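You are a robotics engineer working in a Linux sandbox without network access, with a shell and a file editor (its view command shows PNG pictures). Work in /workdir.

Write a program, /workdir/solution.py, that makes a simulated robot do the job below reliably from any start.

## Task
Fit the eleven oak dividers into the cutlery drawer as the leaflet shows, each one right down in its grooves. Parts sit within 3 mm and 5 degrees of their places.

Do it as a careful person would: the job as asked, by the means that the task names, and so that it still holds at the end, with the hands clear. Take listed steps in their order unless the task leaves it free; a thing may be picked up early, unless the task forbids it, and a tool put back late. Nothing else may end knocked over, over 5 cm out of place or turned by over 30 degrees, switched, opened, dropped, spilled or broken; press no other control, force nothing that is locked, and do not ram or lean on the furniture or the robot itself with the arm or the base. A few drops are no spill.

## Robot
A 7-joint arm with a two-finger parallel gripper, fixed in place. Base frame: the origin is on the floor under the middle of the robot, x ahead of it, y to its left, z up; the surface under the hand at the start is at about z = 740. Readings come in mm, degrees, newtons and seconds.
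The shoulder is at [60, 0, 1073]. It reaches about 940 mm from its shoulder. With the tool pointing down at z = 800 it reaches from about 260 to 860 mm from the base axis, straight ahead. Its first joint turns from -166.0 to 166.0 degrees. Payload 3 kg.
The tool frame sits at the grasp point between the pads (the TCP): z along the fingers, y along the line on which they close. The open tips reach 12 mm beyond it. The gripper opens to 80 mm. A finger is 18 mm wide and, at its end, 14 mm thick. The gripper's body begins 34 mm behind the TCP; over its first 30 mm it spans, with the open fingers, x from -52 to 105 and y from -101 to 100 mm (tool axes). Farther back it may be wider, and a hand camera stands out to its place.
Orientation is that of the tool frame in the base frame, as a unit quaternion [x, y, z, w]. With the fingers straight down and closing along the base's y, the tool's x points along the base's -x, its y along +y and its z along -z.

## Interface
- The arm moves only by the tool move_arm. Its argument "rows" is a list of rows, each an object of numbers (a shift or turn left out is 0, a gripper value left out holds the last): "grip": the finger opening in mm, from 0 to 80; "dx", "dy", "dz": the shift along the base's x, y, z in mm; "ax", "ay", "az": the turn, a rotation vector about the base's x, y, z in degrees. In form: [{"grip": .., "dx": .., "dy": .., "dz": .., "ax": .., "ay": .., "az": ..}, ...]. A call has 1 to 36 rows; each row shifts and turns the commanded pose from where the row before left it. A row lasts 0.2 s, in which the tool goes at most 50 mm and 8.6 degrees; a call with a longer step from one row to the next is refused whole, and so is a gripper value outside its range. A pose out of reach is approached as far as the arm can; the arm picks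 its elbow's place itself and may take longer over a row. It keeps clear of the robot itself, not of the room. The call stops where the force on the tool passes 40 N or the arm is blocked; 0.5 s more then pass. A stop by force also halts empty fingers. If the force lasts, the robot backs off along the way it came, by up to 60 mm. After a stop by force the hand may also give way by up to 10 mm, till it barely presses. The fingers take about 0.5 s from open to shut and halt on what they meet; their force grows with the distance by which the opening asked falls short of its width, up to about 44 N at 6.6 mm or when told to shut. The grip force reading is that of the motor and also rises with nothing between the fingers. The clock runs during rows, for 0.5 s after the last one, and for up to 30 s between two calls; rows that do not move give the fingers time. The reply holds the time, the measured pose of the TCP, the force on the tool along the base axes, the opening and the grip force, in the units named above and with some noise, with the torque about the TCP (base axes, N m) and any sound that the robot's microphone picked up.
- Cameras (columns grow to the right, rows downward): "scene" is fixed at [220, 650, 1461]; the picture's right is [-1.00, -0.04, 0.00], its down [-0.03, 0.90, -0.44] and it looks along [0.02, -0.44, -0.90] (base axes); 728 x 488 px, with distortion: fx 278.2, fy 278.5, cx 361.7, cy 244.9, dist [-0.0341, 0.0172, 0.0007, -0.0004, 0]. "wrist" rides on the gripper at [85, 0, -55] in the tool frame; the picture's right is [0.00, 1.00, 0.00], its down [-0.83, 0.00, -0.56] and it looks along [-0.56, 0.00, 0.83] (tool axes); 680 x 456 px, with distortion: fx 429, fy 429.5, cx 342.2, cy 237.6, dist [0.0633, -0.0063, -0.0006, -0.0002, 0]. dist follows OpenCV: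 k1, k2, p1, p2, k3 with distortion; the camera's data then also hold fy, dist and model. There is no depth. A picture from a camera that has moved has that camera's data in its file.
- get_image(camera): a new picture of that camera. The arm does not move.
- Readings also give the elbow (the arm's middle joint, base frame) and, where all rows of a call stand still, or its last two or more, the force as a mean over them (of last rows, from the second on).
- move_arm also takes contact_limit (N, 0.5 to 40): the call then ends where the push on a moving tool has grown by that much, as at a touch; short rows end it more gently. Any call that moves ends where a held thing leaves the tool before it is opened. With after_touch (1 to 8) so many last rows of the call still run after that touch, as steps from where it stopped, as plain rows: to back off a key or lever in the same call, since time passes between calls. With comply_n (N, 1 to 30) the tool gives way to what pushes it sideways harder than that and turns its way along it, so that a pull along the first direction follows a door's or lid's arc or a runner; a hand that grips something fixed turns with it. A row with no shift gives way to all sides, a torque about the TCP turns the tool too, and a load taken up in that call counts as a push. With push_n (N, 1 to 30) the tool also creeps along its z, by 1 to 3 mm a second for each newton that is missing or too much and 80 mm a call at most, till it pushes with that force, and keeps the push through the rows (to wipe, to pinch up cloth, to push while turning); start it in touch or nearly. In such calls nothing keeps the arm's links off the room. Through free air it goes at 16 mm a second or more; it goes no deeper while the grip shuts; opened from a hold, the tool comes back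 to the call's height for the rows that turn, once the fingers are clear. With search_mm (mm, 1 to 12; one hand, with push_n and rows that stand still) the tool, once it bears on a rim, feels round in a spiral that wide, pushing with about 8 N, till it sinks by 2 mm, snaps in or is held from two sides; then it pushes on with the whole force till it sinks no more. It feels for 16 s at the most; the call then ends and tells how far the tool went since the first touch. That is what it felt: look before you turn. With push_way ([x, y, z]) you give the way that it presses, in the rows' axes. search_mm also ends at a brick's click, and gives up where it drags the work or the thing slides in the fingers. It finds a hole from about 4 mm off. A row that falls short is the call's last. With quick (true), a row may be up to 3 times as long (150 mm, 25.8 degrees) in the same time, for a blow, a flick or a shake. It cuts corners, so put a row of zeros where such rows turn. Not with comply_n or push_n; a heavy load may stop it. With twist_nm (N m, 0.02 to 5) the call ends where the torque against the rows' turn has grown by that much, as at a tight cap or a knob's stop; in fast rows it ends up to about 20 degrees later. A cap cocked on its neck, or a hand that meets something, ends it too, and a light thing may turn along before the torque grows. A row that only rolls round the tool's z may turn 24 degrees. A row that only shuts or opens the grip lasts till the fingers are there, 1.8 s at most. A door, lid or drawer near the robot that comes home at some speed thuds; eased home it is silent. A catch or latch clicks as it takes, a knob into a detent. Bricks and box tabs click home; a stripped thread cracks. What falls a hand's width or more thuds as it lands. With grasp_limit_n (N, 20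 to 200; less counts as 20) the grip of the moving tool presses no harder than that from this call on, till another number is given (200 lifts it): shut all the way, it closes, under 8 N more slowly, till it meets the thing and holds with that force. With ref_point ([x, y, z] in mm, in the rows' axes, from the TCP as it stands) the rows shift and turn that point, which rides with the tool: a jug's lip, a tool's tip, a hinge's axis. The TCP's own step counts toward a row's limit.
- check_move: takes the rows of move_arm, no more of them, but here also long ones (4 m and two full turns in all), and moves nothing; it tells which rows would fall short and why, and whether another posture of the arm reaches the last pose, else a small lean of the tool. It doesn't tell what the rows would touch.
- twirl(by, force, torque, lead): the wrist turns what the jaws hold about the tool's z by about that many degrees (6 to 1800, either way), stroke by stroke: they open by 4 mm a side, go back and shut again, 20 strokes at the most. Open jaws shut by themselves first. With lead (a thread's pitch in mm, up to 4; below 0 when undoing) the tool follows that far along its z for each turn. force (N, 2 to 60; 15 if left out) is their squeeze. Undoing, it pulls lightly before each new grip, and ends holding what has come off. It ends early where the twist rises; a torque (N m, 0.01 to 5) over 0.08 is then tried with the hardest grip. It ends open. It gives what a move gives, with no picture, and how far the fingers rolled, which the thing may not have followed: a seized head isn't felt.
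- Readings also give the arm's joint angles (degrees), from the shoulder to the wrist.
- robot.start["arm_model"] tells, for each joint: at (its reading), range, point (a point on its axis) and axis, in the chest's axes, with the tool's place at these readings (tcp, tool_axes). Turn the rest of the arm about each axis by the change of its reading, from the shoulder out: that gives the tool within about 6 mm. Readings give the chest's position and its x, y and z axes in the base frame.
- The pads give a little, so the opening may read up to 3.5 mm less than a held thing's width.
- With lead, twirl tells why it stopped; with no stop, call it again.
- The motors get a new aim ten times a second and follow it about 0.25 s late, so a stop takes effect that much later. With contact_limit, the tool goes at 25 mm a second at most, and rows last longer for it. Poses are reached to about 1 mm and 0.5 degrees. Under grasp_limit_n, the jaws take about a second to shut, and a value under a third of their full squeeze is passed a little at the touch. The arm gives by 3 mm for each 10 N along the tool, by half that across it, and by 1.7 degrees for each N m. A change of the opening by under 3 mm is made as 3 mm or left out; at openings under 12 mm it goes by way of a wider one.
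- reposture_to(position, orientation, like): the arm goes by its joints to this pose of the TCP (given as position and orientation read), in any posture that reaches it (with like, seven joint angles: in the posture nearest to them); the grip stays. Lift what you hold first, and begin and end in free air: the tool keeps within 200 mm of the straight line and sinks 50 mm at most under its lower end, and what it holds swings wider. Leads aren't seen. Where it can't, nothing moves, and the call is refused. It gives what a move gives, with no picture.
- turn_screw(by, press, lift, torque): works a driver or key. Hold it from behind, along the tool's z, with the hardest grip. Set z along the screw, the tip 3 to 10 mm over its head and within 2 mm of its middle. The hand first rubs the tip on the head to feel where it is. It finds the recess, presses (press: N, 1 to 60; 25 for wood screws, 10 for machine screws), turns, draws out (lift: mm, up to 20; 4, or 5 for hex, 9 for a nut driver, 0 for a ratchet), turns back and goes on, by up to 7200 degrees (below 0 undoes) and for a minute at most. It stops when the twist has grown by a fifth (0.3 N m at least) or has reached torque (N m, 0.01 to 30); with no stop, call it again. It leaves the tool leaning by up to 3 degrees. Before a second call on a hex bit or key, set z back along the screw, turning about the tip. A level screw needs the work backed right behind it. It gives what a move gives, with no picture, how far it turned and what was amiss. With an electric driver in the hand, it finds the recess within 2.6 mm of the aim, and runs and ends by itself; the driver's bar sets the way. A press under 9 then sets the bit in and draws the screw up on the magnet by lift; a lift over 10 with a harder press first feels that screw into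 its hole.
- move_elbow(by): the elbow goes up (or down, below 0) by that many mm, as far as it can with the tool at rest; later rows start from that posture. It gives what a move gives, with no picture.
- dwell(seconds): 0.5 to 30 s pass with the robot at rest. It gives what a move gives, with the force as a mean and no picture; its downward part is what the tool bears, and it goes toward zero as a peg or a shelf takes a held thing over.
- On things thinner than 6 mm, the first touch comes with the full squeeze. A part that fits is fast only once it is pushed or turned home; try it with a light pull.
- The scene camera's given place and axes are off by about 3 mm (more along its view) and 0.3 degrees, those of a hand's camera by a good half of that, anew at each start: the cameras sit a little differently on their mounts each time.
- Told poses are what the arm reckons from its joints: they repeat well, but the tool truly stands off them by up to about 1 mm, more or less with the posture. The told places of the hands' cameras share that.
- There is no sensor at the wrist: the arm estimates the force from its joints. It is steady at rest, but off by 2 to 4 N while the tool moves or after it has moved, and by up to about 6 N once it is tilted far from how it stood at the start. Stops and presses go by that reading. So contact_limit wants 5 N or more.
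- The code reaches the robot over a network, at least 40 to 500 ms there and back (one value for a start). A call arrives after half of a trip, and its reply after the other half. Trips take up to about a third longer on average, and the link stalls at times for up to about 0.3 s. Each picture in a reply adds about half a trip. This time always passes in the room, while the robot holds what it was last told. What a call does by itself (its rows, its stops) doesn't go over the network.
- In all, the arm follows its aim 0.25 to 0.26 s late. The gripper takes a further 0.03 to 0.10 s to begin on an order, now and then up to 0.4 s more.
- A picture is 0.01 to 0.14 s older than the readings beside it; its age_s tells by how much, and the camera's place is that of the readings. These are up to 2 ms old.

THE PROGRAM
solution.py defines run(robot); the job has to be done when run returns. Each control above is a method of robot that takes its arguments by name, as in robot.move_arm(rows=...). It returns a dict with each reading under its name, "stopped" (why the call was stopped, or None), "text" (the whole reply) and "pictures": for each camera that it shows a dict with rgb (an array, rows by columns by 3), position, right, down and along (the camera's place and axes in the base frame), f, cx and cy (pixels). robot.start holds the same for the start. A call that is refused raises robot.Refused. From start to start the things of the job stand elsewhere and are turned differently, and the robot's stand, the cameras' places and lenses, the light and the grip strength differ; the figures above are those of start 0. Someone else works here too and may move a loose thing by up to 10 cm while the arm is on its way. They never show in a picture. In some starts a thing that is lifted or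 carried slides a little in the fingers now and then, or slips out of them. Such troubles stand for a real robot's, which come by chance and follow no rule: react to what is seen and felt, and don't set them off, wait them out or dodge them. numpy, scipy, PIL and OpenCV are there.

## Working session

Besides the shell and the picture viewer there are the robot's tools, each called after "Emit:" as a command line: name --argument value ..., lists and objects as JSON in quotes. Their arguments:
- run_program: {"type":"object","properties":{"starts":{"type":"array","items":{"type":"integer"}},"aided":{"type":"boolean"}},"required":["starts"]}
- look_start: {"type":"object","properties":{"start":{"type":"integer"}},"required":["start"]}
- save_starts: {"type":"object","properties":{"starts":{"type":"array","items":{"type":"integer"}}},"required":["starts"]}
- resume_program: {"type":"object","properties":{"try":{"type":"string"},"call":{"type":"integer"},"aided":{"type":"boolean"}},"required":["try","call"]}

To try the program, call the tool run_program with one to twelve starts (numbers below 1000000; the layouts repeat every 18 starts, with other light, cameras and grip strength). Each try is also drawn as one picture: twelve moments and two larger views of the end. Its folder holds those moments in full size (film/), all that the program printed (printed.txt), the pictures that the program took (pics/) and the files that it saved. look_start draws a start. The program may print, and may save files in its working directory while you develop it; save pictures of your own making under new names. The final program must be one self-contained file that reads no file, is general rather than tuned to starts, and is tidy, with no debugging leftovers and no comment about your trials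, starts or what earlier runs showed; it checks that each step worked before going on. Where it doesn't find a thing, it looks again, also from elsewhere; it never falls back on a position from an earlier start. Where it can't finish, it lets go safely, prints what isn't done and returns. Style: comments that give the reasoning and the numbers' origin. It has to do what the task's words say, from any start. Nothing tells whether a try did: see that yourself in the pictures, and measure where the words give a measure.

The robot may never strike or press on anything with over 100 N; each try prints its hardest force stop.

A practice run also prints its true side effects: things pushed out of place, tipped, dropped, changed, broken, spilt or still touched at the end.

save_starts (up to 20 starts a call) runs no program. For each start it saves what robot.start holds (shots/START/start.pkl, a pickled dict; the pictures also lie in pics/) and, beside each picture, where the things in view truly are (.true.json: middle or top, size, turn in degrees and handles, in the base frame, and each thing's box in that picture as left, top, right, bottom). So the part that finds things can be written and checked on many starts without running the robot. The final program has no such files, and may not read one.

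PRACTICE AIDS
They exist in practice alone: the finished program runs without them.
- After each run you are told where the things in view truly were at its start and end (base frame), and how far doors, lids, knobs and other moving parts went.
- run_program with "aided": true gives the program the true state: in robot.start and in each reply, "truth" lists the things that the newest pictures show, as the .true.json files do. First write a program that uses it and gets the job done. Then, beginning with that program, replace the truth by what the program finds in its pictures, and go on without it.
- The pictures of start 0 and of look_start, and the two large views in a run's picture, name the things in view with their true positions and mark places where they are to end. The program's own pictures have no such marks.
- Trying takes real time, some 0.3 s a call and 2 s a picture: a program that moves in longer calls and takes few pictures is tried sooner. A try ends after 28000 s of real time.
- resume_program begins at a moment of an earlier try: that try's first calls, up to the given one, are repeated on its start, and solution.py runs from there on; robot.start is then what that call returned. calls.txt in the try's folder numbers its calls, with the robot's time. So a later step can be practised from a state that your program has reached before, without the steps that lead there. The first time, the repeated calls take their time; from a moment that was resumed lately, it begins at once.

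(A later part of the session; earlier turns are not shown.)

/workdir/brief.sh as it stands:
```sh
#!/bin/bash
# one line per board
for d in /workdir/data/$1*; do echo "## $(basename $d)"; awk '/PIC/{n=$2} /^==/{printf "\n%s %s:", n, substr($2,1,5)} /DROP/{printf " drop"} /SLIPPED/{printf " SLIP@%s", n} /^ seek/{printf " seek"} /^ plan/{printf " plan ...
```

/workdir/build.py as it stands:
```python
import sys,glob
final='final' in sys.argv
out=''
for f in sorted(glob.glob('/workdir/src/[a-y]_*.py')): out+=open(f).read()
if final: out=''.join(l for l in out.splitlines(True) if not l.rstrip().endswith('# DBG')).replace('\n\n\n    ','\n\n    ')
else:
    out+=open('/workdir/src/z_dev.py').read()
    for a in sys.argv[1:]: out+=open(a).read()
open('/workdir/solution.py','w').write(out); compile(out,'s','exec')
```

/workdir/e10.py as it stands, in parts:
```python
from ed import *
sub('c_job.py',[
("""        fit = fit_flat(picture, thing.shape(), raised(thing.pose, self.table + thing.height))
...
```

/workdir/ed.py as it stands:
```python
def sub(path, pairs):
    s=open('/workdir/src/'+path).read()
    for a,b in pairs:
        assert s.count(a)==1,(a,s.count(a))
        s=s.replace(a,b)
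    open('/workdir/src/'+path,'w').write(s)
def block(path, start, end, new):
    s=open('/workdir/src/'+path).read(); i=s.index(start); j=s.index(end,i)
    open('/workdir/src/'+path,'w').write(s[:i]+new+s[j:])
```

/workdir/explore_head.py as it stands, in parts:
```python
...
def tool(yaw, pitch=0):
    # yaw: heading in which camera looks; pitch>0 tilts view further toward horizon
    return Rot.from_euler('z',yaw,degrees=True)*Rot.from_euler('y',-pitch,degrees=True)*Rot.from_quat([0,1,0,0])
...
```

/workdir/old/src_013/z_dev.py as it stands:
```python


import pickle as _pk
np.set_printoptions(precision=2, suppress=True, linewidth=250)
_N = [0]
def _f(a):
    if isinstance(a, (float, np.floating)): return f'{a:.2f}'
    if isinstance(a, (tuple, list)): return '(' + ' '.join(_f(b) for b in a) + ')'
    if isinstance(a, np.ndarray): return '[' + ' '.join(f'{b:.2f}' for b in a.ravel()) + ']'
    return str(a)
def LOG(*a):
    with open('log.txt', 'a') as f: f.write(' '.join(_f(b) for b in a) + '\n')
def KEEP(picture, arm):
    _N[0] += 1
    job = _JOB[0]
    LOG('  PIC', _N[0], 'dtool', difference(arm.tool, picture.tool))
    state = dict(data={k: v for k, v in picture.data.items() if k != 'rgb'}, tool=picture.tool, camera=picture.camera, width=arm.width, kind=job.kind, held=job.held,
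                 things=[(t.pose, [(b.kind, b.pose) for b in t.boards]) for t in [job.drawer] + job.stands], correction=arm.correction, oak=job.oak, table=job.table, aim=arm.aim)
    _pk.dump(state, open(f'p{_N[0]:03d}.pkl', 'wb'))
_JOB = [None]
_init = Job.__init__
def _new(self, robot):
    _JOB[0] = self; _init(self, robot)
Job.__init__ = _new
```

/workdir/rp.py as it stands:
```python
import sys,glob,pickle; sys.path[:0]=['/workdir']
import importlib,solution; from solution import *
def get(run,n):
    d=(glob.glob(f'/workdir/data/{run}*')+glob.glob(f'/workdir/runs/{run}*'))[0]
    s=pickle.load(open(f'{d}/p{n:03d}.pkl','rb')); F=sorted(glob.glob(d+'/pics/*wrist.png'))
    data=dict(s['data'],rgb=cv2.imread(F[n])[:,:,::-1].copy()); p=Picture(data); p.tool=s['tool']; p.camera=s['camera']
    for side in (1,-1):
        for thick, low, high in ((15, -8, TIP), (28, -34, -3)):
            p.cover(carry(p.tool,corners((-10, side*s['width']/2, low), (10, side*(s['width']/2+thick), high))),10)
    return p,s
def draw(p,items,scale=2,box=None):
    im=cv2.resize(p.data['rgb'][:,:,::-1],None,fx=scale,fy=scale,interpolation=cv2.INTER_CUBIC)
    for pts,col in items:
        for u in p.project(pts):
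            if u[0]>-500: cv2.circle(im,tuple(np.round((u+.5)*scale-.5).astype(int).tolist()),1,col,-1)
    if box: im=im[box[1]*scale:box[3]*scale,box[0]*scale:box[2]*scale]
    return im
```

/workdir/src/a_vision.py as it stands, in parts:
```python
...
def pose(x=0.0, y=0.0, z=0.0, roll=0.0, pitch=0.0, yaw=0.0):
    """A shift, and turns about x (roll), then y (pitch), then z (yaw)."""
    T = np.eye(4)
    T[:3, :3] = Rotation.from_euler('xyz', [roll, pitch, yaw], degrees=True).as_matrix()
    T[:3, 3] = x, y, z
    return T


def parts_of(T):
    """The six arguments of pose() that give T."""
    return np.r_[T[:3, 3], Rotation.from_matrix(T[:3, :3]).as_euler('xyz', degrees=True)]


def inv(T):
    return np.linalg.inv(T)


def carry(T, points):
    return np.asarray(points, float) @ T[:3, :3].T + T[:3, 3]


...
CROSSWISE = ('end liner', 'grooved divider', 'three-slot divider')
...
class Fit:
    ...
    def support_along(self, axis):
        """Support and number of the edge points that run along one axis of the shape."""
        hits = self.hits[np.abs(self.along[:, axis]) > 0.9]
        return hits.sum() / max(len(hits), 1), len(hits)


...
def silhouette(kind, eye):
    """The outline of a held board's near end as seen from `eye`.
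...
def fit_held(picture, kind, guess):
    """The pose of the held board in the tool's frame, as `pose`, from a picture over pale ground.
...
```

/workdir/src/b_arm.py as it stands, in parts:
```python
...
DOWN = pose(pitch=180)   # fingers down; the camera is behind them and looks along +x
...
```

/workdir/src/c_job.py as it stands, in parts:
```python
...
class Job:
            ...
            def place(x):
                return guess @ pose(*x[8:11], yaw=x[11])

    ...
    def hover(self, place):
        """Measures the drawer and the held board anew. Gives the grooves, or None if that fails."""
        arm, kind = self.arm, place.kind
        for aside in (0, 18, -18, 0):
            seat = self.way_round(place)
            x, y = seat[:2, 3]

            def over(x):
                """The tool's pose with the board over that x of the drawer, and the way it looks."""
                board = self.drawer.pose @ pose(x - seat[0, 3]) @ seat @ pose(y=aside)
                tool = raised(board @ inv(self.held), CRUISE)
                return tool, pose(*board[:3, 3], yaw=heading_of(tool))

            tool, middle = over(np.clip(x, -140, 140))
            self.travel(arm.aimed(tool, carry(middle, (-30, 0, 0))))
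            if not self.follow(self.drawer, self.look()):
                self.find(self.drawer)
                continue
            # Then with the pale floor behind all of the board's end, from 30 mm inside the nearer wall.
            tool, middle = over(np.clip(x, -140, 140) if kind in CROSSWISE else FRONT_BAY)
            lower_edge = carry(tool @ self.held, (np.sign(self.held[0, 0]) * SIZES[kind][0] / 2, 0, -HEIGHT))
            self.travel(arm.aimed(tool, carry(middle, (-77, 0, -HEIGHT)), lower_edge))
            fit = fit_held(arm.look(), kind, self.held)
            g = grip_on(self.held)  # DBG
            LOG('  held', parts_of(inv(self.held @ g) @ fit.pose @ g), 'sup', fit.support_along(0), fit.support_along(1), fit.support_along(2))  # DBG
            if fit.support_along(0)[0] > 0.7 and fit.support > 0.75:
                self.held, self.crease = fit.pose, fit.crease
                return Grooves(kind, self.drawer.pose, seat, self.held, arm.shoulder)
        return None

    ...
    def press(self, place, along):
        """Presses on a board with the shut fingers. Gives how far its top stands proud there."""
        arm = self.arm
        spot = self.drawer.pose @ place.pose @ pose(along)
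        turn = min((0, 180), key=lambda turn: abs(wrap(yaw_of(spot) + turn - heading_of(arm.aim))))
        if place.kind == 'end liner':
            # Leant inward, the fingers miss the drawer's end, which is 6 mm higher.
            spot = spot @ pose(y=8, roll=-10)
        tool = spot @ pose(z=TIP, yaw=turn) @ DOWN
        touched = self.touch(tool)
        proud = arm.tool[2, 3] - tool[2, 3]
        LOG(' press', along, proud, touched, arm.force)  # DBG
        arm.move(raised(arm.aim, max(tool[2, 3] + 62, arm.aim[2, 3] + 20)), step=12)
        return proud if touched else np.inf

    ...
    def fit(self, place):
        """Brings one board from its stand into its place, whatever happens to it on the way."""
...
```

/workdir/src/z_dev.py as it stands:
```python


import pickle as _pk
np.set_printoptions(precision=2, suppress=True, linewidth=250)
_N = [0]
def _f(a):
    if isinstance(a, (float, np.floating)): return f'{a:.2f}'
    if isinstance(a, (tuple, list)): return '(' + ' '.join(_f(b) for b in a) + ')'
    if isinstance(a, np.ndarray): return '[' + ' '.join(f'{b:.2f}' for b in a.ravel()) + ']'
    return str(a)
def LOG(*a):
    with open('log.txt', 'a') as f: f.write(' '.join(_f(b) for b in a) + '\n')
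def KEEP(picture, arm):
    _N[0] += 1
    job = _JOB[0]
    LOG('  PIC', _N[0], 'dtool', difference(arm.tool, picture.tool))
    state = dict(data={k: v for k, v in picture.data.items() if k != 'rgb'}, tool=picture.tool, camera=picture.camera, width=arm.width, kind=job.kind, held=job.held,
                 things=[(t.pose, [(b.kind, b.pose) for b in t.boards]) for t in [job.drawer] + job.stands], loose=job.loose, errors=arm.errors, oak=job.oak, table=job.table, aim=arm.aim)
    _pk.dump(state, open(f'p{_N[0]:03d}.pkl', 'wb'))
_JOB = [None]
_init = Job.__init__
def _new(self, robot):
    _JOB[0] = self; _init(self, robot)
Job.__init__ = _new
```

Emit:
resume_program --try "036_start140" --call 103

```text
start 140: the program ran to its end; ended at 1074 s after 463 calls; force stops 1, the hardest at 40 N; side effects: none; picture: runs/037_start140/film.png
truly, at the start (base frame, mm): drawer carcass middle [392.0, 319.0, 792.0], turned 140.0 degrees; end liner middle [82.0, 629.0, 771.0], turned 14.0 degrees; end liner middle [107.0, 533.0, 771.0], turned 14.0 degrees; grooved divider middle [90.0, 597.0, 771.0], turned 14.0 degrees; three-slot divider middle [74.0, 661.0, 771.0], turned 14.0 degrees; three-slot divider middle [98.0, 565.0, 771.0], turned 14.0 degrees; two-slot divider middle [728.0, 213.0, 771.0], turned 35.0 degrees; two-slot divider middle [767.0, 159.0, 771.0], turned 35.0 degrees; two-slot divider middle [805.0, 105.0, 771.0], turned 35.0 degrees; plain divider middle [748.0, 186.0, 771.0], turned 35.0 degrees; plain divider middle [786.0, 132.0, 771.0], turned 35.0 degrees; plain divider middle [824.0, 78.0, 771.0], turned 35.0 degrees; leaflet middle [665.0, 634.0, 873.0], turned -37.0 degrees
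truly, at the end (base frame, mm): drawer carcass middle [393.0, 318.0, 792.0], turned 140.0 degrees; end liner middle [223.0, 462.0, 777.0], turned -130.0 degrees; end liner middle [534.0, 199.0, 777.0], turned 50.0 degrees; grooved divider middle [353.0, 352.0, 777.0], turned 50.0 degrees; three-slot divider middle [74.0, 661.0, 771.0], turned 14.0 degrees; three-slot divider middle [98.0, 565.0, 771.0], turned 14.0 degrees; two-slot divider middle [728.0, 213.0, 771.0], turned 35.0 degrees; two-slot divider middle [767.0, 159.0, 771.0], turned 35.0 degrees; two-slot divider middle [805.0, 105.0, 771.0], turned 35.0 degrees; plain divider middle [748.0, 186.0, 771.0], turned 35.0 degrees; plain divider middle [786.0, 132.0, 771.0], turned 35.0 degrees; plain divider middle [824.0, 78.0, 771.0], turned 35.0 degrees; slotted stand middle [90.0, 597.0, 749.0], turned -76.0 degrees; leaflet middle [665.0, 634.0, 873.0], turned -37.0 degrees
plain [0. 1.] -0.05539233580393935 0.1882374387132662
pitch4 [0. 0.] 0.4746076641960523 0.12110601416388966
roll4 [0. 0.] 0.13460766419606215 0.12806248474866302
yaw90 [0. 0.] 7.774607664196071 6.845241656313774
pitch10 [0. 0.] 1.2746076641960713 0.11832159566200001
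```

```bash
cd /workdir && python mkresume.py '
arm.grip(20); job.kind=None; arm.move(pose(z=25)@arm.aim,step=8); arm.grip(0)
rng=np.random.default_rng(1); R={}
for rep in range(110):
    for name,along,roll,pitch in (("plain",28,0,0),("pitch4",28,0,4),("roll4",28,4,0)):
        spot=job.drawer.pose@place.pose@pose(along+rng.normal()*.5,rng.normal()*.5,rng.random())
        turn=min((0,180),key=lambda turn: abs(wrap(yaw_of(spot)+turn-heading_of(arm.aim))))
        tool=spot@pose(yaw=turn)@pose(roll=roll+rng.normal()*.2,pitch=pitch+rng.normal()*.2)@pose(z=TIP)@DOWN
        if not R: arm.swing(pose(z=62)@tool,CRUISE); arm.move(pose(z=12)@tool,step=12)
        arm.move(pose(z=5)@tool,step=5,contact_limit=12)
        arm.move(pose(z=-7)@tool,step=1,contact_limit=10)
        a="passed" in (arm.reply["stopped"] or ""); h=(inv(job.drawer.pose@place.pose)@arm.tool)[2,3]-TIP
        arm.move(pose(z=12)@tool,step=12)
        b="passed" in (arm.reply["stopped"] or "")
        R.setdefault(name,[]).append((a,b,h))
for name,out in R.items():
    o=np.array(out,float); print(name,o[:,:2].sum(0),o[:,2].mean(),o[:,2].std())
' 036_start140:23 036_start138:24
```

```text
036_start140 call 103
036_start138 call 105
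```

Emit:
resume_program --try "036_start138" --call 105

```text
start 138: the program ran to its end; ended at 2311 s after 995 calls; force stops 3, the hardest at 40 N; side effects: none; picture: runs/038_start138/film.png
truly, at the start (base frame, mm): drawer carcass middle [475.0, 416.0, 792.0], turned -47.0 degrees; end liner middle [184.0, 738.0, 771.0], turned 44.0 degrees; end liner middle [253.0, 667.0, 771.0], turned 44.0 degrees; grooved divider middle [207.0, 714.0, 771.0], turned 44.0 degrees; three-slot divider middle [161.0, 762.0, 771.0], turned 44.0 degrees; three-slot divider middle [230.0, 690.0, 771.0], turned 44.0 degrees; two-slot divider middle [646.0, 107.0, 771.0], turned 61.0 degrees; two-slot divider middle [704.0, 75.0, 771.0], turned 61.0 degrees; two-slot divider middle [762.0, 43.0, 771.0], turned 61.0 degrees; plain divider middle [675.0, 91.0, 771.0], turned 61.0 degrees; plain divider middle [733.0, 59.0, 771.0], turned 61.0 degrees; plain divider middle [791.0, 27.0, 771.0], turned 61.0 degrees; slotted stand middle [718.0, 67.0, 749.0], turned -29.0 degrees
truly, at the end (base frame, mm): drawer carcass middle [475.0, 417.0, 792.0], turned -47.0 degrees; end liner middle [626.0, 255.0, 777.0], turned 43.0 degrees; end liner middle [348.0, 552.0, 777.0], turned -137.0 degrees; grooved divider middle [511.0, 379.0, 777.0], turned 43.0 degrees; three-slot divider middle [161.0, 762.0, 771.0], turned 44.0 degrees; three-slot divider middle [230.0, 690.0, 771.0], turned 44.0 degrees; two-slot divider middle [646.0, 107.0, 771.0], turned 61.0 degrees; two-slot divider middle [704.0, 75.0, 771.0], turned 61.0 degrees; two-slot divider middle [762.0, 43.0, 771.0], turned 61.0 degrees; plain divider middle [675.0, 91.0, 771.0],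 turned 61.0 degrees; plain divider middle [733.0, 59.0, 771.0], turned 61.0 degrees; plain divider middle [791.0, 27.0, 771.0], turned 61.0 degrees; leaflet middle [738.0, 568.0, 873.0], turned -40.0 degrees; slotted stand middle [718.0, 67.0, 749.0], turned -29.0 degrees
plain [1. 0.] 0.24397451727362937 0.09943642846455161
pitch4 [2. 0.] 0.7530654263645363 0.10509342557540606
roll4 [0. 0.] 0.4630654263644983 0.09370694603676126
```

```bash
cd /workdir && python mkresume.py '
arm.grip(20); job.kind=None; arm.move(pose(z=25)@arm.aim,step=8); arm.grip(0)
rng=np.random.default_rng(2); R={}
for rep in range(250):
    for name,along,roll,pitch in (("plain",28,0,0),("roll5",28,5,0)):
        spot=job.drawer.pose@place.pose@pose(along+rng.normal()*.5,rng.normal()*.5,rng.random())
        turn=min((0,180),key=lambda turn: abs(wrap(yaw_of(spot)+turn-heading_of(arm.aim))))
        tool=spot@pose(yaw=turn)@pose(roll=roll+rng.normal()*.2,pitch=pitch+rng.normal()*.2)@pose(z=TIP)@DOWN
        if not R: arm.swing(pose(z=62)@tool,CRUISE); arm.move(pose(z=12)@tool,step=12)
        arm.move(pose(z=5)@tool,step=5,contact_limit=12)
        arm.move(pose(z=-7)@tool,step=1,contact_limit=10)
        a="passed" in (arm.reply["stopped"] or ""); h=(inv(job.drawer.pose@place.pose)@arm.tool)[2,3]-TIP
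        arm.move(pose(z=12)@tool,step=12)
        b="passed" in (arm.reply["stopped"] or "")
        R.setdefault(name,[]).append((a,b,h))
for name,out in R.items():
    o=np.array(out,float); print(name,o[:,:2].sum(0),o[:,2].mean(),o[:,2].std())
' 036_start135:25
```

```text
036_start135 call 112
```

Emit:
resume_program --try "036_start135" --call 112

```text
start 135: the program ran to its end; ended at 2847 s after 1505 calls; force stops 14, the hardest at 40 N; side effects: none; picture: runs/039_start135/film.png
truly, at the start (base frame, mm): drawer carcass middle [448.0, 265.0, 792.0], turned -48.0 degrees; end liner middle [210.0, 607.0, 771.0], turned 33.0 degrees; end liner middle [265.0, 524.0, 771.0], turned 33.0 degrees; grooved divider middle [229.0, 579.0, 771.0], turned 33.0 degrees; three-slot divider middle [192.0, 634.0, 771.0], turned 33.0 degrees; three-slot divider middle [247.0, 552.0, 771.0], turned 33.0 degrees; two-slot divider middle [759.0, 163.0, 771.0], turned 54.0 degrees; two-slot divider middle [813.0, 124.0, 771.0], turned 54.0 degrees; two-slot divider middle [866.0, 85.0, 771.0], turned 54.0 degrees; plain divider middle [786.0, 143.0, 771.0], turned 54.0 degrees; plain divider middle [839.0, 105.0, 771.0], turned 54.0 degrees; plain divider middle [893.0, 66.0, 771.0], turned 54.0 degrees; slotted stand middle [229.0, 579.0, 749.0], turned -57.0 degrees
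truly, at the end (base frame, mm): drawer carcass middle [447.0, 267.0, 792.0], turned -48.0 degrees; end liner middle [595.0, 101.0, 777.0], turned 42.0 degrees; end liner middle [325.0, 405.0, 777.0], turned -138.0 degrees; grooved divider middle [483.0, 228.0, 777.0], turned 42.0 degrees; three-slot divider middle [185.0, 646.0, 771.0], turned 33.0 degrees; three-slot divider middle [239.0, 563.0, 771.0], turned 33.0 degrees; two-slot divider middle [759.0, 163.0, 771.0], turned 54.0 degrees; two-slot divider middle [813.0, 124.0, 771.0], turned 54.0 degrees; two-slot divider middle [866.0, 85.0, 771.0], turned 54.0 degrees; plain divider middle [786.0, 143.0, 771.0], turned 54.0 degrees; plain divider middle [839.0, 105.0, 771.0], turned 54.0 degrees; plain divider middle [893.0, 66.0, 771.0], turned 54.0 degrees; leaflet middle [665.0, 507.0, 873.0], turned -38.0 degrees; slotted stand middle [826.0, 114.0, 749.0], turned -36.0 degrees
plain [13.  0.] -0.6669234695601113 0.21053227781032458
roll5 [1. 0.] -0.33652346956010615 0.13145097945620768
```

```bash
cd /workdir && python mkresume.py '
arm.grip(20); job.kind=None; arm.move(pose(z=25)@arm.aim,step=8); arm.grip(0)
rng=np.random.default_rng(3); R={}
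for rep in range(200):
    for name,y,roll in (("roll10",8,-10),("roll7",0,-7)):
        spot=job.drawer.pose@place.pose@pose(28+rng.normal()*.5,rng.normal()*.5,rng.random())
        turn=min((0,180),key=lambda turn: abs(wrap(yaw_of(spot)+turn-heading_of(arm.aim))))
        tool=spot@pose(y=y,roll=roll+rng.normal()*.2,pitch=rng.normal()*.2)@pose(z=TIP,yaw=turn)@DOWN
        if not R: arm.swing(pose(z=62)@tool,CRUISE); arm.move(pose(z=12)@tool,step=12)
        arm.move(pose(z=5)@tool,step=5,contact_limit=12)
        arm.move(pose(z=-7)@tool,step=1,contact_limit=10)
        a="passed" in (arm.reply["stopped"] or ""); h=(inv(job.drawer.pose@place.pose)@arm.tool)[2,3]-TIP
        arm.move(pose(z=12)@tool,step=12)
        b="passed" in (arm.reply["stopped"] or "")
        R.setdefault(name,[]).append((a,b,h))
for name,out in R.items():
    o=np.array(out,float); print(name,o[:,:2].sum(0),o[:,2].mean(),o[:,2].std())
' 036_start135:25
```

```text
036_start135 call 112
```

Emit:
resume_program --try "036_start135" --call 112

```text
start 135: the program ran to its end; ended at 2483 s after 1205 calls; force stops 1, the hardest at 40 N; side effects: none; picture: runs/040_start135/film.png
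truly, at the start (base frame, mm): drawer carcass middle [448.0, 265.0, 792.0], turned -48.0 degrees; end liner middle [210.0, 607.0, 771.0], turned 33.0 degrees; end liner middle [265.0, 524.0, 771.0], turned 33.0 degrees; grooved divider middle [229.0, 579.0, 771.0], turned 33.0 degrees; three-slot divider middle [192.0, 634.0, 771.0], turned 33.0 degrees; three-slot divider middle [247.0, 552.0, 771.0], turned 33.0 degrees; two-slot divider middle [759.0, 163.0, 771.0], turned 54.0 degrees; two-slot divider middle [813.0, 124.0, 771.0], turned 54.0 degrees; two-slot divider middle [866.0, 85.0, 771.0], turned 54.0 degrees; plain divider middle [786.0, 143.0, 771.0], turned 54.0 degrees; plain divider middle [839.0, 105.0, 771.0], turned 54.0 degrees; plain divider middle [893.0, 66.0, 771.0], turned 54.0 degrees; slotted stand middle [229.0, 579.0, 749.0], turned -57.0 degrees
truly, at the end (base frame, mm): drawer carcass middle [447.0, 267.0, 792.0], turned -48.0 degrees; end liner middle [595.0, 101.0, 777.0], turned 42.0 degrees; end liner middle [325.0, 405.0, 777.0], turned -138.0 degrees; grooved divider middle [482.0, 228.0, 777.0], turned 42.0 degrees; three-slot divider middle [185.0, 646.0, 771.0], turned 33.0 degrees; three-slot divider middle [239.0, 563.0, 771.0], turned 33.0 degrees; two-slot divider middle [759.0, 163.0, 771.0], turned 54.0 degrees; two-slot divider middle [813.0, 124.0, 771.0], turned 54.0 degrees; two-slot divider middle [866.0, 85.0, 771.0], turned 54.0 degrees; plain divider middle [786.0, 143.0, 771.0], turned 54.0 degrees; plain divider middle [839.0, 105.0, 771.0], turned 54.0 degrees; plain divider middle [893.0, 66.0, 771.0], turned 54.0 degrees; leaflet middle [665.0, 507.0, 873.0], turned -38.0 degrees; slotted stand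 middle [826.0, 114.0, 749.0], turned -36.0 degrees
roll10 [1. 0.] -1.9254725969234097 0.19987433552110004
roll7 [0. 0.] -0.6109725969234063 0.13333791658787686
```

```bash
cd /workdir && cat > e11.py <<'EOF'
from ed import *
sub('c_job.py',[
("""            spot = spot @ pose(y=8, roll=-10)
""","""            spot = spot @ pose(y=8, roll=-10)
        elif place.kind in CROSSWISE:
            # Leant a little, the tips come down on one edge, more softly than flat on flat.
            spot = spot @ pose(roll=-7)
"""),
])
EOF
python e11.py && python build.py; echo "### 131"; awk '/PIC 48 /{p=1} /PIC 51 /{p=0} p' data/036_start131/log.txt | cut -c1-330 | grep -v "^   at" | head -22; echo "### 137"; awk '/PIC 32 /{p=1} /PIC 47 /{p=0} p' data/036_start137/log.txt | grep -v "  mv\|PIC" | cut -c1-220; echo "### 130"; grep " final" data/036_start130/log.txt;  awk '/PIC 23 /{p=1} /PIC 28 /{p=0} p' data/036_start130/log.txt | grep -v "  mv\|PIC" | cut -c1-200
```

```text
### 131
  PIC 48 dtool [-0.01 0.13 0.16 -0.06 0.09 0.03]
   kept 165 165 moved 164 165 [0.50 0.29 -0.47 -0.13 0.12 0.01]
  held [0.50 0.29 -0.47 -0.13 0.12 0.01] sup (0.99 70) (1.00 5) (1.00 90)
  mv 9 e [0.56 0.20 0.70 -0.17 0.25 -0.05] F [-0.10 0.00 -1.30] M (0.07 -0.13 -0.17) w 9.30 j (21 33 11 94 -4 48 -100) t 494.30 
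  mv 7 e [0.17 0.32 0.49 0.04 0.00 -0.08] F [-0.10 -0.30 -1.20] M (0.10 -0.09 -0.10) w 9.30 j (18 36 14 108 -3 19 -103) t 496.50 
  mv 6 e [0.23 -0.33 2.18 0.27 0.27 -0.02] F [-1.20 -0.30 3.90] M (0.14 -0.09 -0.08) w 9.30 j (18 37 14 107 -3 19 -103) t 498.60 
  mv 2 e [-1.37 1.97 2.08 0.15 0.30 0.12] F [-5.20 1.10 5.00] M (0.09 -0.04 -0.05) w 9.30 j (17 37 14 107 -3 19 -104) t 499.80 
  mv 3 e [0.30 0.72 5.28 0.61 0.12 -0.23] F [-2.60 -1.80 9.40] M (0.29 0.13 -0.21) w 9.30 j (21 37 10 108 -5 17 -100) t 501.20 
  mv 3 e [1.85 1.59 4.58 0.75 -0.46 -0.21] F [2.20 0.70 7.80] M (0.32 -0.03 -0.24) w 9.30 j (21 36 10 109 -6 16 -100) t 502.70 
  mv 10 e [1.88 0.46 7.36 0.93 -0.41 -0.20] F [2.10 0.80 10.60] M (0.27 -0.36 -0.31) w 9.30 j (26 43 6 89 -6 48 -98) t 505.50 
  mv 6 e [2.11 0.82 15.05 0.45 -0.54 -0.31] F [-4.20 -2.10 23.90] M (0.02 -0.31 -0.28) w 9.30 j (26 43 6 88 -6 48 -99) t 507.60 
  SHORT time_s: 507.6 | position: [663.7, 371.5, 850.6] | orientation: [0.918, -0.397, 0.001, -0.005] | wrist_force: [-4.2, -2.1, 23.9] | moment: [0.02, -0.31, -0.28] | width: 9.3 | grasp_force: 34.5 | joint angles: [26.4, 43.3, 6.4, 88.1, -5.6, 48.3, -98.6] | elbow: [303.7, 130.9, 1246.9] | joints allow a turn about the tool's 
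 RETRY
  mv 6 e [-2.40 -1.20 -15.14 -0.34 0.65 0.11] F [-0.80 0.90 -2.00] M (-0.01 -0.10 -0.23) w 9.30 j (26 41 7 88 -6 51 -99) t 509.60 
  SHORT time_s: 509.6 | position: [661.3, 370.3, 868.6] | orientation: [0.918, -0.396, -0.003, 0.0] | wrist_force: [-0.8, 0.9, -2.0] | moment: [-0.01, -0.1, -0.23] | width: 9.3 | grasp_force: 33.8 | joint angles: [26.0, 41.4, 6.8, 88.3, -5.5, 50.8, -98.7] | elbow: [299.0, 127.0, 1256.0] | joints allow a turn about the tool's z o
  mv 5 e [-0.32 0.22 -0.00 -0.09 -0.05 0.31] F [-0.20 0.00 -1.30] M (-0.09 -0.07 -0.14) w 9.30 j (22 39 7 83 -5 59 -104) t 511.50 
  PIC 49 dtool [0.33 -0.00 -0.14 0.02 0.07 0.10]
 follow drawer [0.32 -0.00 0.40 0.02] err [0.06 0.07 0.06 0.03] sup 0.89 (0.93 451) (0.85 417)
  mv 11 e [-0.17 0.23 -0.13 -0.09 -0.05 0.29] F [-0.70 0.20 -0.40] M (0.26 -0.41 -0.29) w 9.30 j (38 34 10 91 -7 56 -84) t 515.20 
  PIC 50 dtool [-0.11 -0.16 0.11 -0.01 0.08 0.06]
   kept 130 167 moved 168 171 [-0.08 0.01 -2.20 -0.44 0.44 -0.06]
  held [-0.08 0.01 -2.20 -0.44 0.44 -0.06] sup (0.96 76) (1.00 5) (1.00 90)
### 137
   crease 1.29
   depths [29.91 29.92]
  grip 20.00 19.50 0.00 F [0.70 0.30 -1.10]
  grip 0 0.00 29.90 F [0.70 0.70 -1.40]
 press 28 0.21 True [0.00 -0.30 -0.50]
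== three-slot divider
  grip 20.00 20.10 0.10 F [0.60 0.80 -0.30]
 follow stand of crosswise boards [0.01 -0.40 -0.42 -0.02] err [0.24 0.07 0.18 0.05] sup 0.93 (0.95 257) (0.90 136)
 board three-slot divider [-0.17 0.02 -0.07 -0.01] 1.00
  grip 0 9.90 38.10 F [-0.60 0.70 -1.50]
 prior [-54.64 0.11 -3.76 -0.04 -20.12 -0.02]
 follow drawer [-0.11 0.47 0.10 -0.06] err [0.04 0.10 0.07 0.03] sup 0.92 (0.99 289) (0.88 523)
   kept 80 101 moved 83 95 [0.39 1.11 0.21 -0.63 0.37 -0.00]
  held [0.45 1.11 0.00 -0.66 0.00 0.00] sup (0.00 6) (1.00 5) (0.83 90)
 follow drawer [0.36 -0.28 0.05 -0.01] err [0.04 0.10 0.07 0.03] sup 0.94 (0.98 300) (0.92 483)
   kept 80 101 moved 84 95 [0.37 1.10 0.41 -0.49 1.63 -0.05]
  held [0.45 1.07 0.00 -0.54 -0.00 -0.03] sup (0.17 6) (1.00 5) (0.82 90)
 follow drawer [-0.37 0.24 0.07 -0.01] err [0.04 0.10 0.07 0.03] sup 0.91 (0.97 276) (0.87 483)
   kept 94 101 moved 93 97 [0.36 1.13 0.30 -0.61 0.65 -0.03]
  held [0.44 1.13 0.00 -0.63 0.00 -0.01] sup (0.00 6) (1.00 5) (0.99 90)
 follow drawer [0.05 0.04 0.15 0.01] err [0.04 0.10 0.07 0.03] sup 0.90 (0.97 290) (0.86 534)
   kept 80 101 moved 84 96 [0.51 1.13 0.07 -0.59 0.71 -0.01]
  held [0.44 1.14 0.00 -0.65 0.00 -0.00] sup (0.17 6) (1.00 5) (0.82 90)
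  grip 20.00 19.80 0.00 F [-0.70 -0.80 -1.10]
 confirm drawer [303.82 430.72 805.82 0.00 0.00 -37.39] 0.91 (0.99 574) (0.87 1001) 0.93
 follow stand of crosswise boards [-0.68 -8.01 -0.01 -0.62] err [2.69 2.49 1.00 2.38] sup 0.95 (1.00 14) (0.83 6)
 follow stand of lengthwise boards [0.00 0.00 0.00 0.00] err [10.00 10.00 1.00 5.00] sup 0.00 (0.00 0) (0.00 0)
 follow stand of lengthwise boards [0.00 0.00 0.00 0.00] err [10.00 10.00 1.00 5.00] sup 0.00 (0.00 0) (0.00 0)
 seek 4 (([-232.82 -38.14 87.88 0.06 0.00 89.30] 930 0.91 -5.88) ([-232.82 -38.14 87.88 0.06 -0.00 89.30] 930 0.91 -5.88) ([-232.82 -38.14 87.88 0.06 0.00 89.30] 930 0.91 -5.88))
 plan 10.00 True [-44.60 0.00 -4.00 0.00 -0.00 0.00] tilt 0.06 rest False
  grip 19.00 19.80 0.10 F [0.30 -0.30 -0.90]
  grip 0 9.60 37.60 F [-0.80 0.30 -0.70]
### 130
 final end liner [-1.04 -1.33 -0.05] -1.24 0.80
 final end liner [-0.36 -0.51 0.18] -0.16 0.50
 final grooved divider [-0.43 -0.48 0.06] -0.37 0.84
 final three-slot divider [-0.08 -0.25 0.07] -0.11 0.83
 final three-slot divider [-0.11 -0.11 0.06] -0.00 0.87
 final two-slot divider [-0.09 -0.16 0.23] 0.17 0.90
 final two-slot divider [-0.13 0.40 -0.25] 0.76 0.85
 final two-slot divider [-0.19 -0.06 0.23] 0.27 0.96
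 final plain divider [-0.54 0.96 0.22] 1.40 0.98
 final plain divider [0.01 -1.69 0.27] -1.14 0.95
 final plain divider [-0.66 0.88 0.09] 1.06 0.98
   crease -0.09
   depths [31.96 32.64]
  grip 20.00 20.40 0.00 F [-0.10 -0.80 2.30]
  grip 0 0.00 29.70 F [-1.30 0.10 -0.30]
 press 28 0.19 True [-2.50 -0.70 7.90]
== three-slot divider
  grip 20.00 20.10 0.10 F [1.30 0.70 -0.20]
 follow stand of crosswise boards [-0.10 0.18 -0.26 -0.01] err [0.11 0.05 0.13 0.03] sup 0.97 (0.97 354) (0.97 149)
 board three-slot divider [0.29 0.00 -0.31 0.03] 0.95
  grip 0 9.30 44.30 F [0.20 0.70 2.00]
 prior [-44.73 0.23 -3.15 -0.07 -0.22 0.12]
 follow drawer [-0.11 0.14 0.25 0.01] err [0.05 0.05 0.07 0.02] sup 0.84 (0.96 240) (0.77 388)
   kept 131 162 moved 150 165 [1.46 0.31 -1.87 -0.48 0.96 -0.04]
  held [1.25 0.41 -0.00 -0.54 -0.00 0.01] sup (0.66 67) (0.00 5) (0.97 90)
 follow drawer [0.19 -0.42 0.17 -0.02] err [0.06 0.05 0.07 0.02] sup 0.86 (0.98 255) (0.79 377)
```

```bash
cd /workdir && grep -h -B2 "  held" data/036_start137/log.txt | grep -A2 "PIC 3[0-9]" | grep -v kept | cut -c1-100 | head -8; grep -h -B2 "  held" data/036_start130/log.txt | grep -A2 "PIC 2[5-9]" | grep -v kept | cut -c1-100; cat > hv.py <<'EOF'
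from rp import *
solution.LOG=lambda *a:None
ims=[]
for a in sys.argv[1:]:
    run,n=a.split(':'); p,s=get(run,int(n)); f=fit_held(p,s['kind'],s['held'])
    pts=carry(p.tool@f.pose,silhouette(s['kind'],inv(inv(p.camera)@p.tool@f.pose)[:3,3]).points)
    print(a,f.support,f.support_along(0),f.crease,parts_of(inv(s['held'])@DOWN))
    im=draw(p,[(pts[::3],(0,0,255))],scale=1); im[p.blind>0]//=2; ims.append(im)
cv2.imwrite('v/p.jpg',np.hstack(ims))
EOF
python hv.py 036_start137:35 036_start130:26
```

```text
  PIC 30 dtool [-0.04 -0.09 -0.25 -0.00 -0.05 -0.09]
  held [-0.16 0.89 1.58 -0.61 0.07 -0.02] sup (1.00 68) (1.00 5) (1.00 90)
--
  PIC 35 dtool [-0.21 0.13 -0.01 0.07 0.08 -0.10]
  held [0.45 1.11 0.00 -0.66 0.00 0.00] sup (0.00 6) (1.00 5) (0.83 90)
--
  PIC 37 dtool [-0.21 0.15 0.10 0.06 0.01 -0.03]
  held [0.45 1.07 0.00 -0.54 -0.00 -0.03] sup (0.17 6) (1.00 5) (0.82 90)
  PIC 26 dtool [-0.10 0.07 0.02 0.02 -0.02 -0.08]
  held [1.25 0.41 -0.00 -0.54 -0.00 0.01] sup (0.66 67) (0.00 5) (0.97 90)
--
  PIC 28 dtool [0.10 -0.12 0.10 0.05 -0.06 0.02]
  held [0.13 0.53 1.77 -0.44 -0.06 -0.01] sup (1.00 66) (1.00 5) (1.00 90)
036_start137:35 0.7920792079207921 (np.float64(0.0), 6) 319.4904188642127 [-54.64   0.    -3.76   0.   -20.12   0.  ]
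036_start130:26 0.808641975308642 (np.float64(0.6567164179104478), 67) 158.31254283881069 [-44.73   0.    -3.15   0.    -0.22   0.  ]
```

View /workdir/v/p.jpg

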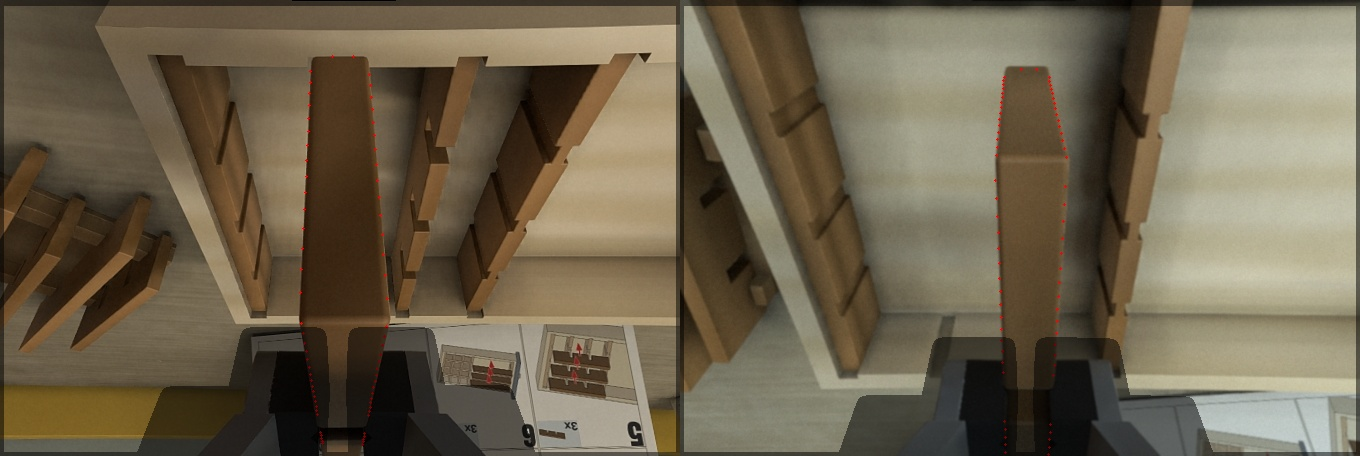

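```bash
cd /workdir && python - <<'EOF'
import glob,re,numpy as np
R=[]
for f in sorted(glob.glob('data/0[23]*/log.txt')):
    pitch=None
    for l in open(f):
        if l.startswith(' prior'): pitch=float(l.strip(' prior[]\n').split()[4])
        if l.startswith(' plan'): pitch=None
        if l.startswith('  held') and 'sup' in l:
            m=re.findall(r'\(([\d.]+) (\d+)\)',l); x=list(map(float,re.search(r'\[(.*?)\]',l).group(1).split()))
            if len(m)==3: R.append((f.split('/')[1],pitch,[(float(a),int(b)) for a,b in m],x))
R=[r for r in R if r[0]!='034_start120']
print(len(R))
for r in R:
    if r[2][0][1]<30 or r[2][0][0]<=.7: print(r[0],r[1],r[2],r[3])
EOF
```

```text
311
028_start108 0.04 [(0.64, 66), (0.0, 5), (0.94, 90)] [0.74, 0.52, 0.0, -0.62, 0.0, 0.25]
028_start112 -0.0 [(0.61, 66), (0.0, 5), (0.96, 90)] [0.76, 0.46, -0.0, 0.29, 0.0, -0.04]
028_start115 0.14 [(0.62, 68), (1.0, 5), (0.79, 90)] [0.11, -0.3, 0.0, -0.09, -0.0, -0.28]
032_start1 None [(0.5, 6), (0.0, 5), (0.91, 90)] [-3.36, 0.18, 0.0, 0.61, -0.0, 0.03]
032_start1 None [(0.5, 6), (0.0, 5), (0.91, 90)] [-3.37, 0.17, 0.0, 0.59, -0.0, 0.02]
032_start1 None [(0.0, 0), (1.0, 5), (0.96, 90)] [-4.29, 0.26, -0.0, 0.42, -1.62, 0.0]
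032_start1 None [(0.33, 6), (0.0, 5), (0.9, 90)] [-3.37, 0.22, 0.0, 0.51, -0.0, -0.02]
036_start130 -0.22 [(0.66, 67), (0.0, 5), (0.97, 90)] [1.25, 0.41, -0.0, -0.54, -0.0, 0.01]
036_start133 -0.03 [(0.65, 68), (0.0, 5), (0.92, 90)] [0.74, 1.07, -0.0, -0.62, 0.0, -0.07]
036_start137 -0.02 [(0.7, 70), (0.0, 5), (0.99, 90)] [0.65, 0.85, 0.0, -0.7, 0.0, 0.12]
036_start137 -20.12 [(0.0, 6), (1.0, 5), (0.83, 90)] [0.45, 1.11, 0.0, -0.66, 0.0, 0.0]
036_start137 -20.12 [(0.17, 6), (1.0, 5), (0.82, 90)] [0.45, 1.07, 0.0, -0.54, -0.0, -0.03]
036_start137 -20.12 [(0.0, 6), (1.0, 5), (0.99, 90)] [0.44, 1.13, 0.0, -0.63, 0.0, -0.01]
036_start137 -20.12 [(0.17, 6), (1.0, 5), (0.82, 90)] [0.44, 1.14, 0.0, -0.65, 0.0, -0.0]
```

```bash
cd /workdir && cat > e12.py <<'EOF'
from ed import *
sub('c_job.py',[
("""            if fit.support_along(0)[0] > 0.7 and fit.support > 0.75:
""","""            # Leant far back, the fingers hide the top's edges; the end's lower edge then stands in.
            (top, in_view), (lower, _) = fit.support_along(0), fit.support_along(1)
            if (top if in_view > 20 else lower) > 0.7 and fit.support > 0.75:
"""),
])
EOF
python e12.py && python build.py; grep -h " prior" data/03[56]*/log.txt data/028*/log.txt | tr -d '[]' | awk '{printf "%d\n", -$6+0.5}' | sort -n | uniq -c
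```

```text
    263 0
      3 5
      1 10
      1 20
```

Emit:
run_program --starts '[137,155,173]'

```text
start 137: the program ran to its end; ended at 779 s after 381 calls; force stops 0; side effects: none; picture: runs/041_start137/film.png
truly, at the start (base frame, mm): drawer carcass middle [291.0, 440.0, 792.0], turned -37.0 degrees; end liner middle [67.0, 812.0, 771.0], turned 43.0 degrees; end liner middle [134.0, 739.0, 771.0], turned 43.0 degrees; grooved divider middle [89.0, 787.0, 771.0], turned 43.0 degrees; three-slot divider middle [44.0, 836.0, 771.0], turned 43.0 degrees; three-slot divider middle [112.0, 763.0, 771.0], turned 43.0 degrees; two-slot divider middle [659.0, 342.0, 771.0], turned 9.0 degrees; two-slot divider middle [669.0, 277.0, 771.0], turned 9.0 degrees; two-slot divider middle [680.0, 212.0, 771.0], turned 9.0 degrees; plain divider middle [664.0, 310.0, 771.0], turned 9.0 degrees; plain divider middle [675.0, 244.0, 771.0], turned 9.0 degrees; plain divider middle [685.0, 179.0, 771.0], turned 9.0 degrees; slotted stand middle [672.0, 261.0, 749.0], turned -81.0 degrees; leaflet middle [534.0, 695.0, 873.0], turned -26.0 degrees
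truly, at the end (base frame, mm): drawer carcass middle [289.0, 442.0, 792.0], turned -37.0 degrees; end liner middle [467.0, 307.0, 777.0], turned 53.0 degrees; end liner middle [142.0, 554.0, 777.0], turned -127.0 degrees; grooved divider middle [331.0, 410.0, 777.0], turned 53.0 degrees; three-slot divider middle [421.0, 342.0, 777.0], turned 53.0 degrees; three-slot divider middle [376.0, 376.0, 777.0], turned 53.0 degrees; two-slot divider middle [399.0, 359.0, 777.0], turned 143.0 degrees; two-slot divider middle [365.0, 314.0, 777.0], turned 143.0 degrees; two-slot divider middle [432.0, 403.0, 777.0], turned 143.0 degrees; plain divider middle [237.0, 482.0, 777.0], turned 143.0 degrees; plain divider middle [203.0, 437.0, 777.0], turned 143.0 degrees; plain divider middle [270.0, 526.0, 777.0], turned 143.0 degrees

start 155: the program ran to its end; ended at 669 s after 279 calls; force stops 1, the hardest at 40 N; side effects: none; picture: runs/041_start155/film.png
truly, at the start (base frame, mm): drawer carcass middle [291.0, 440.0, 792.0], turned -37.0 degrees; end liner middle [67.0, 812.0, 771.0], turned 43.0 degrees; end liner middle [134.0, 739.0, 771.0], turned 43.0 degrees; grooved divider middle [89.0, 787.0, 771.0], turned 43.0 degrees; three-slot divider middle [44.0, 836.0, 771.0], turned 43.0 degrees; three-slot divider middle [112.0, 763.0, 771.0], turned 43.0 degrees; two-slot divider middle [659.0, 342.0, 771.0], turned 9.0 degrees; two-slot divider middle [669.0, 277.0, 771.0], turned 9.0 degrees; two-slot divider middle [680.0, 212.0, 771.0], turned 9.0 degrees; plain divider middle [664.0, 310.0, 771.0], turned 9.0 degrees; plain divider middle [675.0, 245.0, 771.0], turned 9.0 degrees; plain divider middle [685.0, 180.0, 771.0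], turned 9.0 degrees
truly, at the end (base frame, mm): drawer carcass middle [277.0, 447.0, 792.0], turned -39.0 degrees; end liner middle [450.0, 308.0, 777.0], turned 51.0 degrees; end liner middle [133.0, 564.0, 777.0], turned -129.0 degrees; grooved divider middle [317.0, 415.0, 777.0], turned 51.0 degrees; three-slot divider middle [127.0, 541.0, 806.0], turned 41.0 degrees; three-slot divider middle [362.0, 379.0, 777.0], turned 51.0 degrees; two-slot divider middle [659.0, 342.0, 771.0], turned 9.0 degrees; two-slot divider middle [669.0, 277.0, 771.0], turned 9.0 degrees; two-slot divider middle [680.0, 212.0, 771.0], turned 9.0 degrees; plain divider middle [664.0, 310.0, 771.0], turned 9.0 degrees; plain divider middle [675.0, 245.0, 771.0], turned 9.0 degrees; plain divider middle [685.0, 180.0, 771.0], turned 9.0 degrees
Not done: the three-slot divider lies where the hand cannot get at it. Still to be fitted: three-slot divider, two-slot divider, two-slot divider, two-slot divider, plain divider, plain divider, plain divider.

start 173: the program ran to its end; ended at 838 s after 393 calls; force stops 0; side effects: none; picture: runs/041_start173/film.png
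truly, at the start (base frame, mm): drawer carcass middle [291.0, 440.0, 792.0], turned -37.0 degrees; end liner middle [67.0, 812.0, 771.0], turned 43.0 degrees; end liner middle [134.0, 739.0, 771.0], turned 43.0 degrees; grooved divider middle [89.0, 787.0, 771.0], turned 43.0 degrees; three-slot divider middle [44.0, 836.0, 771.0], turned 43.0 degrees; three-slot divider middle [112.0, 763.0, 771.0], turned 43.0 degrees; two-slot divider middle [659.0, 342.0, 771.0], turned 9.0 degrees; two-slot divider middle [669.0, 277.0, 771.0], turned 9.0 degrees; two-slot divider middle [680.0, 212.0, 771.0], turned 9.0 degrees; plain divider middle [664.0, 310.0, 771.0], turned 9.0 degrees; plain divider middle [675.0, 245.0, 771.0], turned 9.0 degrees; plain divider middle [685.0, 180.0, 771.0], turned 9.0 degrees; slotted stand middle [672.0, 261.0, 749.0], turned -81.0 degrees
truly, at the end (base frame, mm): drawer carcass middle [281.0, 449.0, 792.0], turned -38.0 degrees; end liner middle [456.0, 312.0, 777.0], turned 52.0 degrees; end liner middle [135.0, 564.0, 777.0], turned -128.0 degrees; grooved divider middle [322.0, 418.0, 777.0], turned 52.0 degrees; three-slot divider middle [411.0, 347.0, 777.0], turned -128.0 degrees; three-slot divider middle [367.0, 382.0, 777.0], turned 52.0 degrees; two-slot divider middle [389.0, 365.0, 777.0], turned 142.0 degrees; two-slot divider middle [354.0, 320.0, 777.0], turned 142.0 degrees; two-slot divider middle [423.0, 409.0, 777.0], turned 142.0 degrees; plain divider middle [597.0, 279.0, 762.0], turned 8.0 degrees; plain divider middle [674.0, 245.0, 771.0], turned 9.0 degrees; plain divider middle [685.0, 180.0, 771.0], turned 9.0 degrees; slotted stand middle [672.0, 261.0, 749.0], turned -81.0 degrees
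Not done: the plain divider lies where the hand cannot get at it. Still to be fitted: plain divider, plain divider, plain divider.
```

```bash
cd /workdir && cp -r runs/041_* data/ && ./brief.sh 041 | sed 's/ FIND FIND FIND//; s/ p-\?[01]\.[0-9]//g'; echo "### 155"; awk '/^== three/{c++} c==2' data/041_start155/log.txt | grep -v "PIC\|   at \|kept\|follow" | grep -v "  mv.* $" | cut -c1-250 | head -50
```

```text
## 041_start137
|10 end: room20|15 end:|20 groov:|25 three:|30 three:|35 two-s:|40 two-s: unw|45 two-s:|50 plain:|55 plain:|60 plain:
## 041_start155
|10 end: room21 p-2.0|15 end:|20 groov:|25 three:|30 three: RETRY@36 RETRY@39 unw seek plan10L seek plan10L unw seek plan10L seek
## 041_start173
|10 end: room20|15 end:|20 groov:|25 three:|30 three: RETRY@34 unw seek plan10L seek plan10F|56 two-s:|61 two-s:|66 two-s:|71 plain: SLIP@72 seek unw seek
### 155
== three-slot divider
  grip 20.00 20.10 0.10 F [0.90 -0.30 1.40]
 board three-slot divider [-0.60 -0.06 0.18 -0.02] 1.00
  grip 0 9.90 26.30 F [-0.30 1.30 0.50]
 prior [-54.91 -0.14 -4.14 0.02 -20.02 -0.01]
  held [-0.92 0.44 -0.00 -0.39 0.00 -0.03] sup (1.00 2) (0.00 5) (0.87 90)
  held [-0.18 0.42 0.00 -0.48 0.00 -0.02] sup (0.00 2) (1.00 5) (0.86 90)
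   crease -40.67
   depths [17.61 0.62]
 RETRY
  held [0.15 -0.02 0.09 -0.17 3.05 -0.00] sup (0.00 6) (1.00 5) (0.99 90)
   crease -283.40
   depths [28.42 -47.10]
 RETRY
  held [2.99 -1.16 0.01 -2.45 -0.00 -0.27] sup (0.15 47) (0.00 5) (0.51 90)
  held [2.90 -1.06 0.01 -2.44 -0.00 -0.20] sup (0.13 47) (0.00 5) (0.50 90)
  held [3.31 -0.94 0.00 -2.46 -0.00 -0.08] sup (0.15 46) (0.00 5) (0.50 90)
  held [2.75 -0.95 0.01 -2.44 -0.00 -0.14] sup (0.12 48) (0.00 5) (0.50 90)
  grip 20.00 20.10 0.10 F [-0.50 -1.00 -0.40]
 UNWIND (86.90 -28.30 2.10 138.10 1.40 70.20 -1.40) [0.03 0.48 -0.17 0.00 0.32 0.17] 473.90 None
 confirm drawer [303.68 430.55 807.44 0.00 0.00 -37.27] 0.86 (0.96 622) (0.80 990) 0.95
 seek 4 (([-208.35 -32.65 21.47 -32.55 18.74 78.63] 1184 0.84 -4.71) ([-208.35 -32.65 21.47 -32.55 18.73 78.63] 1183 0.84 -4.71) ([-208.35 -32.65 21.47 -32.55 18.73 78.63] 1183 0.84 -4.71))
 plan 10.00 False [-88.67 0.00 -8.09 0.00 -12.00 0.00] tilt 16.34 rest ([-233.00 -38.00 87.00 0.00 0.00 90.00] 12.00)
  grip 48.00 47.90 0.00 F [-1.30 0.60 0.80]
  grip 0 0.00 20.30 F [3.80 -3.20 15.40]
  grip 47.90 48.30 0.20 F [0.30 0.70 -0.20]
 confirm drawer [297.66 432.89 807.40 0.00 0.00 -38.23] 0.86 (0.96 605) (0.80 981) 0.93
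 seek 4 (([-207.44 -21.37 19.81 -32.10 17.43 79.53] 1174 0.84 -4.64) ([-207.44 -21.37 19.81 -32.10 17.43 79.53] 1174 0.84 -4.64) ([-207.44 -21.37 19.81 -32.10 17.43 79.53] 1174 0.84 -4.64))
 plan 10.00 False [-85.03 0.00 -10.95 0.00 -25.00 0.00] tilt 14.99 rest ([-233.00 -38.00 87.00 0.00 0.00 90.00] 25.00)
  grip 48.00 48.30 0.20 F [1.60 1.60 1.00]
  grip 0 17.00 25.80 F [3.90 -0.40 8.40]
  grip 48.30 48.60 0.00 F [0.20 1.70 0.30]
 confirm drawer [293.44 434.70 807.82 0.00 0.00 -38.75] 0.85 (0.95 608) (0.79 986) 0.94
 UNWIND (70.80 -28.50 1.70 138.30 1.00 70.00 -1.10) [-0.09 -0.08 -0.43 0.18 0.14 0.14] 583.90 None
 seek 4 (([-205.75 -20.81 20.96 25.83 -17.26 -98.62] 1196 0.85 -3.56) ([-205.75 -20.81 20.96 25.83 -17.26 -98.62] 1196 0.85 -3.56) ([-205.75 -20.81 20.96 -25.85 17.26 81.38] 1194 0.85 -3.58))
 plan 10.00 False [90.07 0.00 -1.50 0.00 12.00 0.00] tilt 21.20 rest ([-233.00 -38.00 87.00 0.00 0.00 90.00] 12.00)
  grip 48.00 48.60 0.10 F [0.30 0.50 -0.60]
  grip 0 0.00 19.90 F [1.50 -1.60 6.70]
  grip 48.60 48.60 0.10 F [1.40 1.00 1.50]
 confirm drawer [290.60 436.13 807.52 0.00 0.00 -39.12] 0.85 (0.95 632) (0.79 987) 0.95
 seek 4 (([-206.48 -14.83 18.47 -32.34 16.79 79.78] 1151 0.82 -5.01) ([-206.47 -14.83 18.47 -32.34 16.79 79.78] 1151 0.82 -5.01) ([-206.47 -14.83 18.47 32.34 -16.79 -100.22] 1150 0.82 -5.01))
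```

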